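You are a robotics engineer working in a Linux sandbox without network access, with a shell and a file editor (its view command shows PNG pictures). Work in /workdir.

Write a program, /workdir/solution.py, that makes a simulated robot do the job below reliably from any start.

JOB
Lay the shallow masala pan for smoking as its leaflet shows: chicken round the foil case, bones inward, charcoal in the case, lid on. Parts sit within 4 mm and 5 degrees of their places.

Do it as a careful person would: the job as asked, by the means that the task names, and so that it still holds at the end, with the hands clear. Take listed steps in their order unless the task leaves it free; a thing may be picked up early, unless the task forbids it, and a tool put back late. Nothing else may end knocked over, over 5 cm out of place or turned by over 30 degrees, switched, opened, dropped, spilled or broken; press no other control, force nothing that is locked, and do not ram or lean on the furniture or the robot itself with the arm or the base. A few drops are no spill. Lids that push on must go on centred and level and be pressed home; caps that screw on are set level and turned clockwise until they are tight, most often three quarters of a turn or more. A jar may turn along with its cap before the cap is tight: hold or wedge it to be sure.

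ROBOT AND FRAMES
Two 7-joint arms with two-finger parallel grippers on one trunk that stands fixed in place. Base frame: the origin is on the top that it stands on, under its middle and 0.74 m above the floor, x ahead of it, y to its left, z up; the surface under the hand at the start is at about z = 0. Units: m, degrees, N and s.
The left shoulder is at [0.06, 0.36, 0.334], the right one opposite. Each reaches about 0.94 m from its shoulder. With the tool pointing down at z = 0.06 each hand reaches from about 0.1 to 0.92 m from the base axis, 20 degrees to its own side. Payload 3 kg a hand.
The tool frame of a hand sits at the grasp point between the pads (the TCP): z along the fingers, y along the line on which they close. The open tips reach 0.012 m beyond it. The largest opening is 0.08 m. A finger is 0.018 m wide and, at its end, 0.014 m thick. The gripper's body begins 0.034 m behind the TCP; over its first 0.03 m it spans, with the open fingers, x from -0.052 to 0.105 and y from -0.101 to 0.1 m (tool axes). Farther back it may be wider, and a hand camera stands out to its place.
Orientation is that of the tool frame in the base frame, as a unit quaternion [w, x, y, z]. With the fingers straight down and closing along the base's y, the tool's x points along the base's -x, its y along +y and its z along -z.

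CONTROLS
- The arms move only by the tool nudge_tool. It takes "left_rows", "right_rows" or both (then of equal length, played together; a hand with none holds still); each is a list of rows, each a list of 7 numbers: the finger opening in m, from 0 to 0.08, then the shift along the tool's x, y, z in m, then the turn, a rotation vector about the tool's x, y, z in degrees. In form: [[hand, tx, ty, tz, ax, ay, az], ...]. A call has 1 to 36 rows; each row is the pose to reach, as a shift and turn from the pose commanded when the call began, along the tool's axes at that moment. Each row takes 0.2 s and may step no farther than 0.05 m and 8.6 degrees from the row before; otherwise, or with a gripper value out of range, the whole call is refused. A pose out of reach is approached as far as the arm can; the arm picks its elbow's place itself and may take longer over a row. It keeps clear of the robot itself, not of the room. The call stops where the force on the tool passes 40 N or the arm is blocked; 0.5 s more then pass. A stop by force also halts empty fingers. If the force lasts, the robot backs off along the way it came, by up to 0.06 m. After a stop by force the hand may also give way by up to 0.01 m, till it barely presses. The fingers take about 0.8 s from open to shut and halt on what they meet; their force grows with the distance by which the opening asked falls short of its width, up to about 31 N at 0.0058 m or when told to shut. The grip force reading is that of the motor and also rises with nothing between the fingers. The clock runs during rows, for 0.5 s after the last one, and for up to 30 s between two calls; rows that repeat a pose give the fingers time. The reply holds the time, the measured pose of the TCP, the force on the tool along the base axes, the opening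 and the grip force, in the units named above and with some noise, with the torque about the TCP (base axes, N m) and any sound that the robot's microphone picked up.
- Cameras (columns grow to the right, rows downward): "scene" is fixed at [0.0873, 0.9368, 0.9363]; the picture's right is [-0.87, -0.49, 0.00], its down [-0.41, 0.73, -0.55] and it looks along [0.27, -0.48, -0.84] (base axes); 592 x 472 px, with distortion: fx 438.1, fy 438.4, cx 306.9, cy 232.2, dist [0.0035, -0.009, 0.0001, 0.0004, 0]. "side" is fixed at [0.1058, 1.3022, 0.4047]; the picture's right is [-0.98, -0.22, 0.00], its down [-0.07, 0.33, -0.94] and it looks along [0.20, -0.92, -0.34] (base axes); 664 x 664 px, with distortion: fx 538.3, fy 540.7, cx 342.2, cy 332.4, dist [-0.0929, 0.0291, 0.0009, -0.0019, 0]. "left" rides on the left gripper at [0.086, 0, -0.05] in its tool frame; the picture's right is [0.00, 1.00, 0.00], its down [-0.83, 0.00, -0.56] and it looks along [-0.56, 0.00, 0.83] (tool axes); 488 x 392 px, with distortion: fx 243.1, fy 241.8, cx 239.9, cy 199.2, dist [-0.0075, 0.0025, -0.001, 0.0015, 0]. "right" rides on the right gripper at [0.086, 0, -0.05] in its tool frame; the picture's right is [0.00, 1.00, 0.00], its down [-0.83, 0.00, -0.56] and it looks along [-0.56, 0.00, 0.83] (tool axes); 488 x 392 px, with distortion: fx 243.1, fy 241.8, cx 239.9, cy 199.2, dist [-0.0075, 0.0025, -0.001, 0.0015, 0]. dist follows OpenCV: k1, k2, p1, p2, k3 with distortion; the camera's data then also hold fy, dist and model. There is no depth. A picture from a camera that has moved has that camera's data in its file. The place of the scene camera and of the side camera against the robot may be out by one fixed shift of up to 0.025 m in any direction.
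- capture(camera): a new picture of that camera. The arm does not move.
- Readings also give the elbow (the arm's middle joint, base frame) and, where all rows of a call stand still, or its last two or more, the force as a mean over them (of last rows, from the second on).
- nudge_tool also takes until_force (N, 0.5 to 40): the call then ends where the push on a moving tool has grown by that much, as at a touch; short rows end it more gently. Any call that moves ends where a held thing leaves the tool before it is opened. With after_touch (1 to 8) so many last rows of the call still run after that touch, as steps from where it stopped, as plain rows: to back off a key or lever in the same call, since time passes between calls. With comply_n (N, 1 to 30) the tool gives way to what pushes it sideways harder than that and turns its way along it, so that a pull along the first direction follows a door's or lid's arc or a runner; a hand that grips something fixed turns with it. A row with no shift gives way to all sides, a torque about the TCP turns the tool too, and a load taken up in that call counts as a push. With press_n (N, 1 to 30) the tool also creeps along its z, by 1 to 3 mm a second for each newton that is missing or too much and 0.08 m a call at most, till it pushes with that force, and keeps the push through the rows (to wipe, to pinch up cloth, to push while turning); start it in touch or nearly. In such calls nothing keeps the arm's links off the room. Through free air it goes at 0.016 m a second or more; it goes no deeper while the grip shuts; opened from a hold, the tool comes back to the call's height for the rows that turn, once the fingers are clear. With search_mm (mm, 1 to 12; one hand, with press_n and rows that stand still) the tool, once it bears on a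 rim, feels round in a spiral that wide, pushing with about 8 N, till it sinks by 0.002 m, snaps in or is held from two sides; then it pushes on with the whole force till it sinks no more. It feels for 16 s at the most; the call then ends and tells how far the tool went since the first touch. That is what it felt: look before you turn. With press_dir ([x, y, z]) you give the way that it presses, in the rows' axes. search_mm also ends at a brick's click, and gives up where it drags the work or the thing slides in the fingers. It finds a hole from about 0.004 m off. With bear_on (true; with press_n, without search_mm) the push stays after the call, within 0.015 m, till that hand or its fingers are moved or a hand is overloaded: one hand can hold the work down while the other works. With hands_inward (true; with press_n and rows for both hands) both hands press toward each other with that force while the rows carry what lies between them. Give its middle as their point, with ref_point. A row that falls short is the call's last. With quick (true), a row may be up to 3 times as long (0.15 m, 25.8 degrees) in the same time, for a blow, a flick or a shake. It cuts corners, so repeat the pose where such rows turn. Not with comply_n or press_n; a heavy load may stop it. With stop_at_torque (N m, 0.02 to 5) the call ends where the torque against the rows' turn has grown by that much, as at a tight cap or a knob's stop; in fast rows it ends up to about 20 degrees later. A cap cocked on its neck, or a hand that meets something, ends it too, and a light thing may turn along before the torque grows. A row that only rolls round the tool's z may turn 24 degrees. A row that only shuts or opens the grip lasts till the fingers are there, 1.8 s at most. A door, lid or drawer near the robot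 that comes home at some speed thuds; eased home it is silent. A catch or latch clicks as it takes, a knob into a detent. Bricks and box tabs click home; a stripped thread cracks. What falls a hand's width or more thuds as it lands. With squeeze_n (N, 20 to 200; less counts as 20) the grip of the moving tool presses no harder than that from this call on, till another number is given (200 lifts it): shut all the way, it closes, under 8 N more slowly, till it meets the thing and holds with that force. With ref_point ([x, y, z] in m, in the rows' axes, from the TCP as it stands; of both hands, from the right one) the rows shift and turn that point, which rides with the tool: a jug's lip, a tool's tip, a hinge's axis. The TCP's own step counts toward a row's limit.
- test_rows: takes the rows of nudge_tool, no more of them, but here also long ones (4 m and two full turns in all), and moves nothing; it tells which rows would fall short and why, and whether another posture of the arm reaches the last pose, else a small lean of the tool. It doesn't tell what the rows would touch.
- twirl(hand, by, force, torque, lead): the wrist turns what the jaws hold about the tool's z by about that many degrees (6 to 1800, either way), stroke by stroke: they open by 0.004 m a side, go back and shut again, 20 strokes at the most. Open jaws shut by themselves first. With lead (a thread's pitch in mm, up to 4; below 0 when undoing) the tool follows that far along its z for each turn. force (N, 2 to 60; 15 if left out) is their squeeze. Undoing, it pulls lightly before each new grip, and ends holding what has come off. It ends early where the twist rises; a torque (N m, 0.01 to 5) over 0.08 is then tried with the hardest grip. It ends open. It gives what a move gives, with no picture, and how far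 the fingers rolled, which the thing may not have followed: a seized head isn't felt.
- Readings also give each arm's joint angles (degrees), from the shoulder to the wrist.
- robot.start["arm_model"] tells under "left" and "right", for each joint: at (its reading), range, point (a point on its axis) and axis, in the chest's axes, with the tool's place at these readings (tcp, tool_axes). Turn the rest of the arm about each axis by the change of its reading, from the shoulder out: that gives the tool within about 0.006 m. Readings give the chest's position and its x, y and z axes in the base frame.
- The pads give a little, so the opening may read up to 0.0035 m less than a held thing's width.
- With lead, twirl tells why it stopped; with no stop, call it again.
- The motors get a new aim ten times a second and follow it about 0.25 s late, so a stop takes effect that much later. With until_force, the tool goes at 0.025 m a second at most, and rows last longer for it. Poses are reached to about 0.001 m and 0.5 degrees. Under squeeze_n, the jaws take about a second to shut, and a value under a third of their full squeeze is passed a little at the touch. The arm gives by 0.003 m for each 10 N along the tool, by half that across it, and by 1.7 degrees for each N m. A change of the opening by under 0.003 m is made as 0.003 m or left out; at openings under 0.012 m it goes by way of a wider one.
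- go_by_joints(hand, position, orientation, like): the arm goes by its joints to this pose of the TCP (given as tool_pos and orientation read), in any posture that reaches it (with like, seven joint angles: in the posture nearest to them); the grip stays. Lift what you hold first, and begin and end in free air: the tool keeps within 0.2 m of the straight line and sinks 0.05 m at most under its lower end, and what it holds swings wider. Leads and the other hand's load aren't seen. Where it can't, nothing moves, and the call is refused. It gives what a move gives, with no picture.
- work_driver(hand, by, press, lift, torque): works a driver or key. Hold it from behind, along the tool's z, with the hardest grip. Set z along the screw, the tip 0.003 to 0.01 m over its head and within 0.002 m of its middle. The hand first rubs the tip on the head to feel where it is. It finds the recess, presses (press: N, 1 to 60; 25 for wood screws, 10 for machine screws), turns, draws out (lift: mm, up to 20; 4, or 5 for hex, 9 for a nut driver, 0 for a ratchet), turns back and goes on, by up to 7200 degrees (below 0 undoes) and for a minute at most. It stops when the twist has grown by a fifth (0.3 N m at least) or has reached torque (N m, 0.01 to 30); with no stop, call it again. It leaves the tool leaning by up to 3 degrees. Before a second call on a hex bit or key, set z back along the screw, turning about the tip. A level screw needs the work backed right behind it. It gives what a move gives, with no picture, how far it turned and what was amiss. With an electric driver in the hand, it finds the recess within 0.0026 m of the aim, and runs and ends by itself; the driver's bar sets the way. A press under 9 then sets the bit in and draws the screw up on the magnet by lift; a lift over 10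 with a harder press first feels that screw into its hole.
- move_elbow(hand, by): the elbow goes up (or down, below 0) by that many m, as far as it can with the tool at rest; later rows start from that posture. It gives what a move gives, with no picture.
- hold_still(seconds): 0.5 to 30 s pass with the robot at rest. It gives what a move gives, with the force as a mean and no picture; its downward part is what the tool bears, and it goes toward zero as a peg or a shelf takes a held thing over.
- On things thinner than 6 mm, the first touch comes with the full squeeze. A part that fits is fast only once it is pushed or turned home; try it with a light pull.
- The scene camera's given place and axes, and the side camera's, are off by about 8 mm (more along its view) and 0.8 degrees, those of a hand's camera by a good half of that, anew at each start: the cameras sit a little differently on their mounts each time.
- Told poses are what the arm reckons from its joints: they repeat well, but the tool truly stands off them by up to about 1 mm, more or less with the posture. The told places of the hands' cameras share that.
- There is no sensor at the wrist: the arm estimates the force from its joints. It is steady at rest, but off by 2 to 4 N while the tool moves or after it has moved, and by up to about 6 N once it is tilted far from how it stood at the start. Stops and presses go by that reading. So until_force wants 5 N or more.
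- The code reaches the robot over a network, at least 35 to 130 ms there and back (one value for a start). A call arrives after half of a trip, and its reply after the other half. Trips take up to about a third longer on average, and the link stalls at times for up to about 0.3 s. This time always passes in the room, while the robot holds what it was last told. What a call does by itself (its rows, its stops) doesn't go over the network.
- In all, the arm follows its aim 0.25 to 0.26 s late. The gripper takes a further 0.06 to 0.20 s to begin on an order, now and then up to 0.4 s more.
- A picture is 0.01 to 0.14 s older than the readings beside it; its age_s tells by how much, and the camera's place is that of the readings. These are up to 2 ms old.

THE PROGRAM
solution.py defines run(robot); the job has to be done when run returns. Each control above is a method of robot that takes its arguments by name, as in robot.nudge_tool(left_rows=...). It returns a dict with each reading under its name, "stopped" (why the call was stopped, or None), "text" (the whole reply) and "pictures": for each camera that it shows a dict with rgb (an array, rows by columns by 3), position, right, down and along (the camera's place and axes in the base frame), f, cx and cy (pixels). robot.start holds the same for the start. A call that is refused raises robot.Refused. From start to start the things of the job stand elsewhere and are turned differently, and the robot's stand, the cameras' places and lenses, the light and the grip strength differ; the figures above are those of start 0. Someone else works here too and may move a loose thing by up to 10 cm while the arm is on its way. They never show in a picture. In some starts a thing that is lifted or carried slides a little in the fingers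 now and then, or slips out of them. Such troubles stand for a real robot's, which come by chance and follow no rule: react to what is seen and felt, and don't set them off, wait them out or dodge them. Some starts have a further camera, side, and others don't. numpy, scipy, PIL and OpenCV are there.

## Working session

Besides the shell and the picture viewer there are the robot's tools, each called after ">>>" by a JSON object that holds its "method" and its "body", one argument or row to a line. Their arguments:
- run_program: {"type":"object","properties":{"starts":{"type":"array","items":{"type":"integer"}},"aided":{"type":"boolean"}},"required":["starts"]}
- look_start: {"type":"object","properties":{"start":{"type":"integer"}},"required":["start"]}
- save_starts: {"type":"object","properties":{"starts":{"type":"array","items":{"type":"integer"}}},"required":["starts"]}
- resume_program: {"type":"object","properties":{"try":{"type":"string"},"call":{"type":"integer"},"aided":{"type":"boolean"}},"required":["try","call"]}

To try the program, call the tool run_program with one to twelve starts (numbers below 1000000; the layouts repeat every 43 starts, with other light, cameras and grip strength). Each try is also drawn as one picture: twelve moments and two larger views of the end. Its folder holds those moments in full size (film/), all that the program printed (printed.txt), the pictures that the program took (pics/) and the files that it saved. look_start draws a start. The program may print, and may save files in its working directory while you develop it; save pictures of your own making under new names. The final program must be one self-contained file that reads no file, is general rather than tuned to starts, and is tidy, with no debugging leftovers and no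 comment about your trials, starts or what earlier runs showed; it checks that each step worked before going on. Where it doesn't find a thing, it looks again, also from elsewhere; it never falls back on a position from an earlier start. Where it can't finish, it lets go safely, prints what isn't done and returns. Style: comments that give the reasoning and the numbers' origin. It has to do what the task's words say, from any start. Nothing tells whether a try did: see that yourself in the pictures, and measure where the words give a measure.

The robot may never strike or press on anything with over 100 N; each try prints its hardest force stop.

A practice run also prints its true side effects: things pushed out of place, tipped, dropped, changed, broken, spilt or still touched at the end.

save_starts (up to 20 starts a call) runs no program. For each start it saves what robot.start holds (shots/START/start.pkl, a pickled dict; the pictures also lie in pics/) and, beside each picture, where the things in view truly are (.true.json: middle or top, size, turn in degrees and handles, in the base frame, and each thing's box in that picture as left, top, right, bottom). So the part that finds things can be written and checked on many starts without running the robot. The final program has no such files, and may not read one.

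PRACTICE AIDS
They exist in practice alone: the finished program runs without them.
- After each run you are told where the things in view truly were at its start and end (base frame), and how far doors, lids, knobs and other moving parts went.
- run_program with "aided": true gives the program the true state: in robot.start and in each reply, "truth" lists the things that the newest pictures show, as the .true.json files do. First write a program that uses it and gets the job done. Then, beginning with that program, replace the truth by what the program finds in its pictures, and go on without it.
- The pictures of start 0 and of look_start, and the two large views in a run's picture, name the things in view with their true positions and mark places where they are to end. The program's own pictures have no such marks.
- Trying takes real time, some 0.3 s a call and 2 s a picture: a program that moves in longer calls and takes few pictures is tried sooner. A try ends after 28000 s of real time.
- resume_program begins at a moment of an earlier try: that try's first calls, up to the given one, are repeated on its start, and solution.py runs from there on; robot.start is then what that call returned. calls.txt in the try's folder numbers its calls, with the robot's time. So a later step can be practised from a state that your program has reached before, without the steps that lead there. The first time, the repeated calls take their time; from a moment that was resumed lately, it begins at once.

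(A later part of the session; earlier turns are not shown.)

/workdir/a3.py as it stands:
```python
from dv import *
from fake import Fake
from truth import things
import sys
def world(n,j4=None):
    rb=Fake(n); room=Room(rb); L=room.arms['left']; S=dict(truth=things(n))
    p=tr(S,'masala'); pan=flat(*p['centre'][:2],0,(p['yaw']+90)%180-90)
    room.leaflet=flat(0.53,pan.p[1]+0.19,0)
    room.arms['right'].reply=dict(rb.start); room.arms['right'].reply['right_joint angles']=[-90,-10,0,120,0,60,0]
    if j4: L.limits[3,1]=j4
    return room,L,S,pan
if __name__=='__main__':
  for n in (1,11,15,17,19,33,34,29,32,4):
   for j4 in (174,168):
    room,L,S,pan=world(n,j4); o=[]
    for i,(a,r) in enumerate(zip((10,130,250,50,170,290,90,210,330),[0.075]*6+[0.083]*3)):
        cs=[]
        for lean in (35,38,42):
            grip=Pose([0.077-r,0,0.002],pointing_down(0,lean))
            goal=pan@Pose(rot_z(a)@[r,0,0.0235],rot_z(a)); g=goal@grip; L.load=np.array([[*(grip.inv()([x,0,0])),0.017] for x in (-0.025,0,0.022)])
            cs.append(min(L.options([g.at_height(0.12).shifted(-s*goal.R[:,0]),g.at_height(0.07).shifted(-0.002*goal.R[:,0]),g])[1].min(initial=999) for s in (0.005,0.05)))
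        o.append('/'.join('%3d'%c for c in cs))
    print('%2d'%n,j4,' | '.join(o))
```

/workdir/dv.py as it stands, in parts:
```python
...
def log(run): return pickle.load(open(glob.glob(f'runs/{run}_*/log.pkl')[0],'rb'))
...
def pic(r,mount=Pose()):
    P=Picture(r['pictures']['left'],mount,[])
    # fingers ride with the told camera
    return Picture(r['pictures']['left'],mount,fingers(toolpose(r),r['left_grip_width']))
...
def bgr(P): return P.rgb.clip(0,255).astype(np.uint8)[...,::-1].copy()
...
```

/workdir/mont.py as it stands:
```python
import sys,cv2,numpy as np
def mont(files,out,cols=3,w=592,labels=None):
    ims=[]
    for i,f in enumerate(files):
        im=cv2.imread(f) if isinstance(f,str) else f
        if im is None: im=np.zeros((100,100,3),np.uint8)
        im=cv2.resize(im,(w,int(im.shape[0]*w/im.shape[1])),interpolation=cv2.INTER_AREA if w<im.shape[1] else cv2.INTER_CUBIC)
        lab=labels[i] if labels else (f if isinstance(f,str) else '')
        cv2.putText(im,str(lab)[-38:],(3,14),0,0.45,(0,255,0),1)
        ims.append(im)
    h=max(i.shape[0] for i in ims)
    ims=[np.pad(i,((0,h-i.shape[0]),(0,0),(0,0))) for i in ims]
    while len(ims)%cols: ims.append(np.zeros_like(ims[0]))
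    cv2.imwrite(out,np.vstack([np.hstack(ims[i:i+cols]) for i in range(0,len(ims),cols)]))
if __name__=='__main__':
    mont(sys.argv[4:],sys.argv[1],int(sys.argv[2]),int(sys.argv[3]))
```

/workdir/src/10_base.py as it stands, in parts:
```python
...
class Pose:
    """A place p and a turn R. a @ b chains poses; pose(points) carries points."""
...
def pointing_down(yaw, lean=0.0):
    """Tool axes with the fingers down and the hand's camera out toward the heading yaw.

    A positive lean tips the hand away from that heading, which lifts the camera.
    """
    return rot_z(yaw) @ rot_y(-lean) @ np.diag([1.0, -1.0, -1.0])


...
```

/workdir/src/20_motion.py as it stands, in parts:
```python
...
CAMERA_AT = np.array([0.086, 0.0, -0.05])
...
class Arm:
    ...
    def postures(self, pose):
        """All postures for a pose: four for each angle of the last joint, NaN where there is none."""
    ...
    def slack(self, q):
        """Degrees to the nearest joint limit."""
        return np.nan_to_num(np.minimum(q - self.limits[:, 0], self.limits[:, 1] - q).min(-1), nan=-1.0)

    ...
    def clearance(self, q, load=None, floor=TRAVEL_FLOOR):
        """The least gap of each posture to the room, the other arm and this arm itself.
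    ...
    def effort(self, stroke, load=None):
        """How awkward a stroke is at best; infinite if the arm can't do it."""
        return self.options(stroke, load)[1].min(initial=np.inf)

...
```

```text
6.] [-1. -0.  1. -0.  1.  0. -1.] None 25.6
leg [-48. -46.  33. 168.  24.  60. -38.] [-2. -1.  2. -0.  2.  1. -2.] None 27.1
leg [-52. -45.  33. 167.  28.  62. -10.] [ 1.  1. -2.  0. -1. -0.  1.] None 28.5
leg [-55. -43.  34. 166.  31.  64.  18.] [-1. -0.  1. -0.  1.  0. -0.] None 29.9
move [0.3269 0.4591 0.2387] [-0.6 -0.2 -0. ] 0.1 [-56. -44.  35. 166.  32.  65.  17.] [0.8, -0.3, -0.7] 0.08 None
VIEW calib -90 -115 [78. 93. 77.]
leg [-73. -28.  33. 153.   7.  64. -17.] [ 1.  0. -1. -0. -1.  0.  1.] None 32.5
leg [-90. -12.  31. 140. -17.  63. -51.] [ 5.  0. -5.  0. -1.  0.  1.] None 34.1
move [0.2279 0.7437 0.2637] [-0.  -0.4 -0.1] 0.3 [-85. -11.  26. 140. -18.  64. -50.] [2.3, -2.0, -0.3] 0.08 None
VIEW tray 180 [ 0.  3.  6.  9. 12. 15.]
leg [-52. -12.  35. 141. -19.  66. -40.] [-1. -0.  0. -0.  0. -0. -0.] None 38.1
leg [-19. -12.  44. 142. -20.  67. -30.] [-1. -0.  1.  0.  0. -0. -0.] None 39.9
leg [ 14. -13.  53. 143. -22.  69. -20.] [ 1.  0. -1.  0. -0.  0.  0.] None 41.6
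leg [ -1.   9.  39. 127. -26.  67. -19.] [ 2. -0. -2.  0.  1. -0. -0.] None 43.2
leg [-16.  30.  26. 111. -29.  65. -18.] [ 1. -0. -2.  0.  1. -1. -1.] None 45.3
move [0.6048 0.3252 0.1185] [ 0.6  1.6 -1.1] 0.2 [-15.  30.  24. 111. -29.  65. -18.] [1.4, -1.2, -0.8] 0.08 None
VIEW coal a 135 [inf  3. inf  9. inf 15.]
leg [ -9.  16.  15. 130. -15.  44.  -8.] [ 1. -0. -1.  0.  0. -0. -0.] None 48.4
leg [ -3.   2.   5. 148.  -1.  23.   3.] [-2. -0.  2.  0. -1. -0.  0.] None 49.8
move [0.5235 0.343  0.1551] [-0.6 -0.1 -0. ] 0.3 [ -6.   2.   8. 148.  -1.  24.   3.] [2.6, 0.0, 0.1] 0.08 None
VIEW coal b 180 [ 0.  3.  6. inf 12. inf]
leg [ -2.   3.  14. 135.   3.  50.  11.] [ 1. -0. -1. -0.  0.  0.  0.] None 52.1
leg [  1.   4.  20. 122.   7.  76.  18.] [ 3. -0. -3.  0. -0. -0.  0.] None 53.4
move [0.4859 0.172  0.2593] [0.6 0.3 0.6] 0.5 [  4.   4.  17. 122.   8.  76.  17.] [2.4, 0.5, -0.6] 0.08 None
VIEW case far 180 [ 0.  3.  6.  9. 12. 15.]
leg [  6.  21.  14. 122.   4.  60.  18.] [-1.  0.  1. -0. -0.  0.  0.] None 55.6
move [0.5102 0.172  0.1215] [ 0.2  0.  -0.3] 0.0 [  5.  21.  15. 122.   3.  60.  18.] [1.1, -1.2, -0.2] 0.08 None
VIEW case 180 [ 0.  3.  6.  9. 12. 15.]
leg [  7.  -3.  23. 141.  16.  64.  18.] [ 1. -0. -1.  0. -0. -0.  0.] None 58.0
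leg [ 10. -28.  30. 160.  29.  69.  18.] [ 1.  0. -0.  0. -0. -0.  0.] None 59.4
move [0.2533 0.149  0.2142] [ 0.6  0.3 -0.1] 0.4 [ 10. -28.  30. 160.  29.  69.  18.] [2.4, -1.0, -1.5] 0.08 None
VIEW lid 180 [  0.   3. 114.   9. 140. 172.]

start 212: the program ran to its end; ended at 65 s after 53 calls; force stops 0; side effects: none; picture: runs/026_start212/film.png
truly, at the start (base frame, m): shallow masala pan middle [0.336, 0.455, 0.038], turned -2.0 degrees; marinated drumstick middle [0.165, 0.799, 0.019], turned -5.0 degrees; marinated drumstick middle [0.164, 0.731, 0.019], turned -5.0 degrees; marinated thigh chunk middle [0.161, 0.663, 0.02], turned -5.0 degrees; marinated drumstick middle [0.263, 0.797, 0.019], turned -1.0 degrees; marinated drumstick middle [0.262, 0.729, 0.019], turned -1.0 degrees; marinated thigh chunk middle [0.259, 0.661, 0.02], turned -1.0 degrees; marinated drumstick middle [0.361, 0.795, 0.019], turned 3.0 degrees; marinated drumstick middle [0.36, 0.727, 0.019], turned 3.0 degrees; marinated thigh chunk middle [0.357, 0.659, 0.02], turned 3.0 degrees; pleated foil case middle [0.596, 0.189, 0.015], turned -125.0 degrees; charcoal chunk middle [0.631, 0.102, 0.012], turned -89.0 degrees; domed pan lid middle [0.254, 0.153, 0.029], turned -170.0 degrees; green tikka cube middle [0.446, -0.055, 0.026], turned -83.0 degrees; orange tikka cube middle [0.379, -0.055, 0.026], turned -97.0 degrees; green tikka cube middle [0.446, -0.125, 0.026], turned -97.0 degrees
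truly, at the end (base frame, m): shallow masala pan middle [0.336, 0.455, 0.038], turned -2.0 degrees; marinated drumstick middle [0.165, 0.799, 0.019], turned -5.0 degrees; marinated drumstick middle [0.164, 0.731, 0.019], turned -5.0 degrees; marinated thigh chunk middle [0.161, 0.663, 0.02], turned -5.0 degrees; marinated drumstick middle [0.263, 0.797, 0.019], turned -1.0 degrees; marinated drumstick middle [0.262, 0.729, 0.019], turned -1.0 degrees; marinated thigh chunk middle [0.259, 0.661, 0.02], turned -1.0 degrees; marinated drumstick middle [0.361, 0.795, 0.019], turned 3.0 degrees; marinated drumstick middle [0.36, 0.727, 0.019], turned 3.0 degrees; marinated thigh chunk middle [0.357, 0.659, 0.02], turned 3.0 degrees; pleated foil case middle [0.596, 0.189, 0.015], turned -125.0 degrees; charcoal chunk middle [0.631, 0.102, 0.012], turned -89.0 degrees; domed pan lid middle [0.254, 0.153, 0.029], turned -170.0 degrees; onion chunk middle [0.245, -0.055, 0.021], turned -90.0 degrees; paneer cube middle [0.312, -0.055, 0.022], turned -97.0 degrees; orange tikka cube middle [0.379, -0.055, 0.026], turned -97.0 degrees
truly, parts that move: light switch rocker turns from -7 (shut) to 7 (open) degrees: 7 at the start, 7 to 7 on the way, 7 at the end
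  1. -0.  1.  0. -0.] None 30.6
move [0.3239 0.4591 0.2387] [-0.   0.1  0.2] 0.3 [-55. -44.  34. 166.  31.  65.  17.] [1.1, -0.8, 0.2] 0.08 None
VIEW calib -90 -115 [86. 98. 83.]
leg [-64. -27.  26. 152.   6.  65. -14.] [-1. -0.  1.  0.  1.  0. -0.] None 33.2
leg [-73.  -9.  19. 138. -18.  66. -45.] [ 1.  0. -1. -0. -0.  0.  0.] None 34.8
move [0.2623 0.729  0.2637] [ 0.5 -0.7  0.5] 0.2 [-72.  -9.  18. 138. -18.  66. -45.] [1.4, -0.9, -0.6] 0.08 None
VIEW tray 180 [ 0.  3.  6.  9. 12. 15.]
leg [-49. -19.  26. 138. -24.  60. -53.] [-0.  0.  0. -0. -0.  0. -0.] None 37.4
leg [-27. -30.  35. 138. -29.  53. -60.] [ 0. -0. -0.  0. -0. -0.  0.] None 39.1
leg [-11.  -2.  26. 131. -46.  35. -81.] [-1.  0.  1. -0. -0.  0.  1.] None 40.7
leg [   5.   26.   17.  124.  -63.   17. -102.] [ 1.  0. -1. -0. -0.  0.  0.] None 42.3
move [0.6058 0.102  0.1185] [-0.1  0.2  0.7] 0.4 [   5.   26.   17.  124.  -63.   16. -102.] [2.3, -0.4, 0.0] 0.08 None
VIEW coal a 0 [inf inf inf inf inf 15.]
leg [  6.  24.  17. 125. -53.  20. -74.] [-0.  0.  0. -0.  0. -0. -0.] None 44.9
leg [  6.  22.  18. 125. -44.  23. -46.] [ 0. -0. -0.  0. -0. -0.  0.] None 46.4
leg [  7.  21.  18. 126. -35.  26. -17.] [ 1. -0. -1.  0.  0. -0. -0.] None 47.9
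leg [  7.  19.  19. 126. -25.  29.  11.] [ 1. -0. -1.  0.  0. -0. -0.] None 49.5
leg [  8.  18.  19. 127. -16.  32.  39.] [ 1. -0. -1.  0.  0. -0. -0.] None 51.0
move [0.5675 0.102  0.1551] [ 0.2 -0.4  0.8] 0.1 [  9.  17.  18. 127. -15.  32.  39.] [1.3, -1.1, -0.7] 0.08 None
VIEW coal b 180 [ 0.  3.  6. inf inf inf]
leg [  8.  16.  19. 122. -20.  44.   9.] [-2.  0.  2. -0. -1.  0.  0.] None 53.6
leg [  7.  15.  19. 117. -24.  56. -21.] [-1.  0.  1. -0. -0.  0. -0.] None 55.2
leg [  5.  13.  20. 113. -28.  69. -51.] [-1.  0.  1.  0. -0.  0. -0.] None 56.7
move [0.596  0.1881 0.2593] [-0.2  0.  -0.1] 0.5 [  4.  13.  21. 113. -28.  68. -50.] [-0.3, -1.7, -0.6] 0.08 None
VIEW case far 90 [inf inf inf  9. 12. 15.]
leg [  6.  29.  21. 113. -38.  58. -39.] [ 0.  0. -0. -0. -0. -0.  0.] None 59.1
move [0.596  0.1638 0.1215] [0.3 0.8 0.3] 0.3 [  6.  29.  21. 113. -38.  58. -39.] [-0.2, -1.3, -0.2] 0.08 None
VIEW case 90 [inf inf inf  9. 12. 15.]
leg [  8.   1.  25. 136.  -5.  63. -11.] [-2.  0.  2. -0. -0. -0.  0.] None 61.9
leg [ 10. -26.  28. 159.  27.  68.  18.] [ 1.  0. -1. -0. -0. -0.  0.] None 63.5
move [0.2653 0.153  0.2142] [-0.1  0.   0.9] 0.3 [ 11. -26.  27. 159.  27.  68.  18.] [2.3, -1.8, 0.6] 0.08 None
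VIEW lid 180 [  0.   3.  93.   9. 146. 162.]

start 179: the program ran to its end; ended at 58 s after 52 calls; force stops 0; side effects: none; picture: runs/026_start179/film.png
truly, at the start (base frame, m): shallow masala pan middle [0.327, 0.454, 0.038], turned -178.0 degrees; marinated drumstick middle [0.263, 0.826, 0.019], turned -6.0 degrees; marinated drumstick middle [0.261, 0.758, 0.019], turned -6.0 degrees; marinated thigh chunk middle [0.258, 0.69, 0.02], turned -6.0 degrees; marinated drumstick middle [0.361, 0.823, 0.019], turned -2.0 degrees; marinated drumstick middle [0.359, 0.755, 0.019], turned -2.0 degrees; marinated thigh chunk middle [0.356, 0.687, 0.02], turned -2.0 degrees; marinated drumstick middle [0.459, 0.82, 0.019], turned 2.0 degrees; marinated drumstick middle [0.457, 0.752, 0.019], turned 2.0 degrees; marinated thigh chunk middle [0.454, 0.684, 0.02], turned 2.0 degrees; pleated foil case middle [0.572, 0.289, 0.015], turned 28.0 degrees; charcoal chunk middle [0.572, 0.168, 0.012], turned 146.0 degrees; domed pan lid middle [0.319, 0.156, 0.029], turned -81.0 degrees; green tikka cube middle [0.446, -0.055, 0.026], turned -83.0 degrees; green tikka cube middle [0.446, -0.125, 0.026], turned -97.0 degrees; orange tikka cube middle [0.379, -0.055, 0.026], turned -97.0 degrees
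truly, at the end (base frame, m): shallow masala pan middle [0.327, 0.454, 0.038], turned -178.0 degrees; marinated drumstick middle [0.263, 0.826, 0.019], turned -6.0 degrees; marinated drumstick middle [0.261, 0.758, 0.019], turned -6.0 degrees; marinated thigh chunk middle [0.258, 0.69, 0.02], turned -6.0 degrees; marinated drumstick middle [0.361, 0.823, 0.019], turned -2.0 degrees; marinated drumstick middle [0.359, 0.755, 0.019], turned -2.0 degrees; marinated thigh chunk middle [0.356, 0.687, 0.02], turned -2.0 degrees; marinated drumstick middle [0.459, 0.82, 0.019], turned 2.0 degrees; marinated drumstick middle [0.457, 0.752, 0.019], turned 2.0 degrees; marinated thigh chunk middle [0.454, 0.684, 0.02], turned 2.0 degrees; pleated foil case middle [0.572, 0.289, 0.015], turned 28.0 degrees; charcoal chunk middle [0.572, 0.168, 0.012], turned 146.0 degrees; domed pan lid middle [0.319, 0.156, 0.029], turned -81.0 degrees; paneer cube middle [0.312, -0.055, 0.022], turned -97.0 degrees; orange tikka cube middle [0.379, -0.055, 0.026], turned -97.0 degrees; onion chunk middle [0.245, -0.055, 0.021], turned -90.0 degrees
truly, parts that move: light switch rocker turns from -7 (shut) to 7 (open) degrees: 7 at the start, 7 to 7 on the way, 7 at the end
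.  0. -0.  0. -0. -0.] None 26.4
leg [ -4. -45. -18. 171. -16.  58.  -7.] [-1. -0.  1.  0.  1. -0. -0.] None 27.9
leg [ -4. -44. -21. 170. -13.  59.  22.] [ 0. -0. -0.  0. -0. -0.  1.] None 29.3
leg [ -4. -43. -23. 169. -11.  59.  51.] [-1.  0.  1.  0.  0. -0. -0.] None 30.8
move [0.3149 0.4581 0.2387] [-0.  -0.3 -0. ] 0.1 [ -4. -43. -23. 169. -10.  59.  50.] [1.6, 1.3, 1.4] 0.0799 None
VIEW calib -90 -115 [105. 115. 102.]
leg [ -3. -26. -31. 153. -11.  63.  20.] [ 1. -0. -2. -0. -1.  0.  0.] None 33.1
leg [ -2. -10. -39. 137. -12.  67. -11.] [-1.  0.  1. -0.  0.  0. -0.] None 34.6
leg [ -1.   7. -47. 122. -13.  70. -42.] [-5. -0.  5. -0. -1.  0.  0.] None 36.1
move [0.3596 0.755  0.2637] [ 0.1 -0.2  0.1] 0.6 [ -6.   6. -42. 122. -14.  70. -41.] [0.7, 1.1, 1.1] 0.0799 None
VIEW tray 180 [ 0.  3.  6.  9. 12. 15.]
leg [  6.  -6. -24. 121. -11.  72. -33.] [ 2. -0. -2.  0. -0.  0.  0.] None 39.2
leg [ 18. -17.  -5. 120.  -9.  75. -25.] [ 3. -0. -3. -0. -1.  0.  1.] None 40.6
leg [ 17.   8.   3. 111. -12.  72. -18.] [ 0.  0. -0. -0. -0.  0. -0.] None 42.1
leg [ 15.  33.  10. 103. -15.  68. -12.] [ 0.  0. -0. -0.  0.  0.  0.] None 43.5
move [0.5898 0.1502 0.1185] [-0.1 -0.3  0.3] 0.2 [ 15.  33.  10. 103. -15.  68. -12.] [1.1, 0.7, 1.2] 0.0799 None
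VIEW coal a 135 [inf  3.  6.  9. 12. 15.]
leg [ 13.  19.  11. 123. -11.  47.   9.] [ 2. -0. -2.  0.  1. -0. -1.] None 46.6
leg [ 11.   6.  12. 144.  -8.  26.  30.] [ 5. -0. -5.  0.  1. -0.  0.] None 47.9
move [0.5085 0.168  0.1551] [ 0.8 -0.5  0.2] 0.3 [ 16.   6.   7. 143.  -7.  26.  29.] [0.0, 1.0, 0.9] 0.0799 None
VIEW coal b 180 [ 0.  3.  6.  9. 12. inf]
leg [ 14.   8.   4. 128. -10.  51.   1.] [-2. -0.  2.  0. -0. -0.  0.] None 50.2
leg [ 11.  11.   1. 113. -13.  77. -27.] [-3. -0.  3.  0. -0.  0.  0.] None 51.6
move [0.5727 0.2883 0.2593] [ 0.2 -0.7  0.6] 0.5 [  8.  11.   4. 113. -14.  77. -27.] [-0.1, 0.4, 0.4] 0.0799 None
VIEW case far 135 [inf  3.  6.  9. 12. 15.]
leg [  8.  26.   6. 113. -17.  63. -21.] [ 1.  0. -2. -0.  1.  0. -1.] None 53.7
move [0.5898 0.2712 0.1215] [-0.9  0.5 -0.6] 0.4 [  9.  26.   4. 113. -16.  62. -22.] [-0.6, 0.9, 0.2] 0.0799 None
VIEW case 135 [inf  3.  6.  9. 12. 15.]
leg [ 15.   6.   7. 132.   0.  64.  -0.] [-2.  0.  2. -0. -0.  0.  0.] None 56.1
leg [ 21. -14.  10. 151.  16.  65.  21.] [-1. -0.  1.  0.  0. -0.  0.] None 57.4
move [0.3303 0.156  0.2142] [ 0.4 -0.7 -0.1] 0.3 [ 21. -14.  11. 150.  16.  65.  21.] [1.3, 0.7, 1.6] 0.0799 None
VIEW lid 180 [  0.   3.   6.   9. 138. 128.]
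```

```bash
cd /workdir && cat > src/00_dev.py <<'E'
def DEV(*a): print(*a, file=open("dev.txt", "a"))
E
cat >> dv.py <<'E'
def logs(run): return {int(f.split('start')[1].split('/')[0]):dict(pickle.load(open(f,'rb'))) for f in sorted(glob.glob(f'runs/{run}_*/log.pkl'))}
def DEV(*a): pass
E
cat > t3.py <<'E'
from a3 import *
room,L,S,pan=world(29); room.leaflet=None
room.arms['right'].reply['right_joint angles']=[-51,-36,-14,139,-8,76,31]
for y in (0.3,0.1,0,-0.1,0.6):
  o=[]
  for yaw,lean,x,z in ((180,22,0.4,0.62),(150,22,0.4,0.62),(180,28,0.4,0.58),(180,22,0.38,0.55),(135,28,0.4,0.58),(210,22,0.4,0.62)):
    R=pointing_down(yaw,lean); p=Pose(np.array([x,y,z])-R@CAMERA_AT,R); q=L.postures(p); q=q[L.slack(q)>1.5]
    o.append((len(q),L.clearance(q).max().round(3) if len(q) else None,round(L.effort([p]))if np.isfinite(L.effort([p])) else None))
  print(y,o)
E
python3 t3.py | sed 's/np.float64//g'; cat > t4.py <<'E'
from dv import *
G=logs('026'); mont([bgr(pic(D['overview'])) for D in G.values()]+[bgr(pic(G[172]['tray'])),bgr(pic(G[205]['tray']))],'v/a.png',3,488,list(G)+['','']) 
E
python3 t4.py
```

```text
0.3 [(140, (0.037), 0), (132, (0.038), 0), (124, (0.038), 0), (106, (0.047), 0), (121, (0.043), 0), (127, (0.039), 0)]
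0.1 [(84, (0.037), 0), (77, (0.031), 0), (92, (0.039), 0), (91, (0.048), 0), (93, (0.033), 0), (76, (0.024), 0)]
0 [(75, (0.029), 0), (55, (0.026), 0), (66, (0.031), 0), (73, (0.043), 0), (61, (0.016), 0), (83, (0.014), 0)]
-0.1 [(33, (0.002), None), (0, None, None), (51, (0.013), 0), (57, (0.029), 0), (0, None, None), (61, (0.008), None)]
0.6 [(90, (0.04), 0), (89, (0.041), 0), (99, (0.042), 0), (94, (0.05), 0), (85, (0.046), 0), (86, (0.031), 0)]
```

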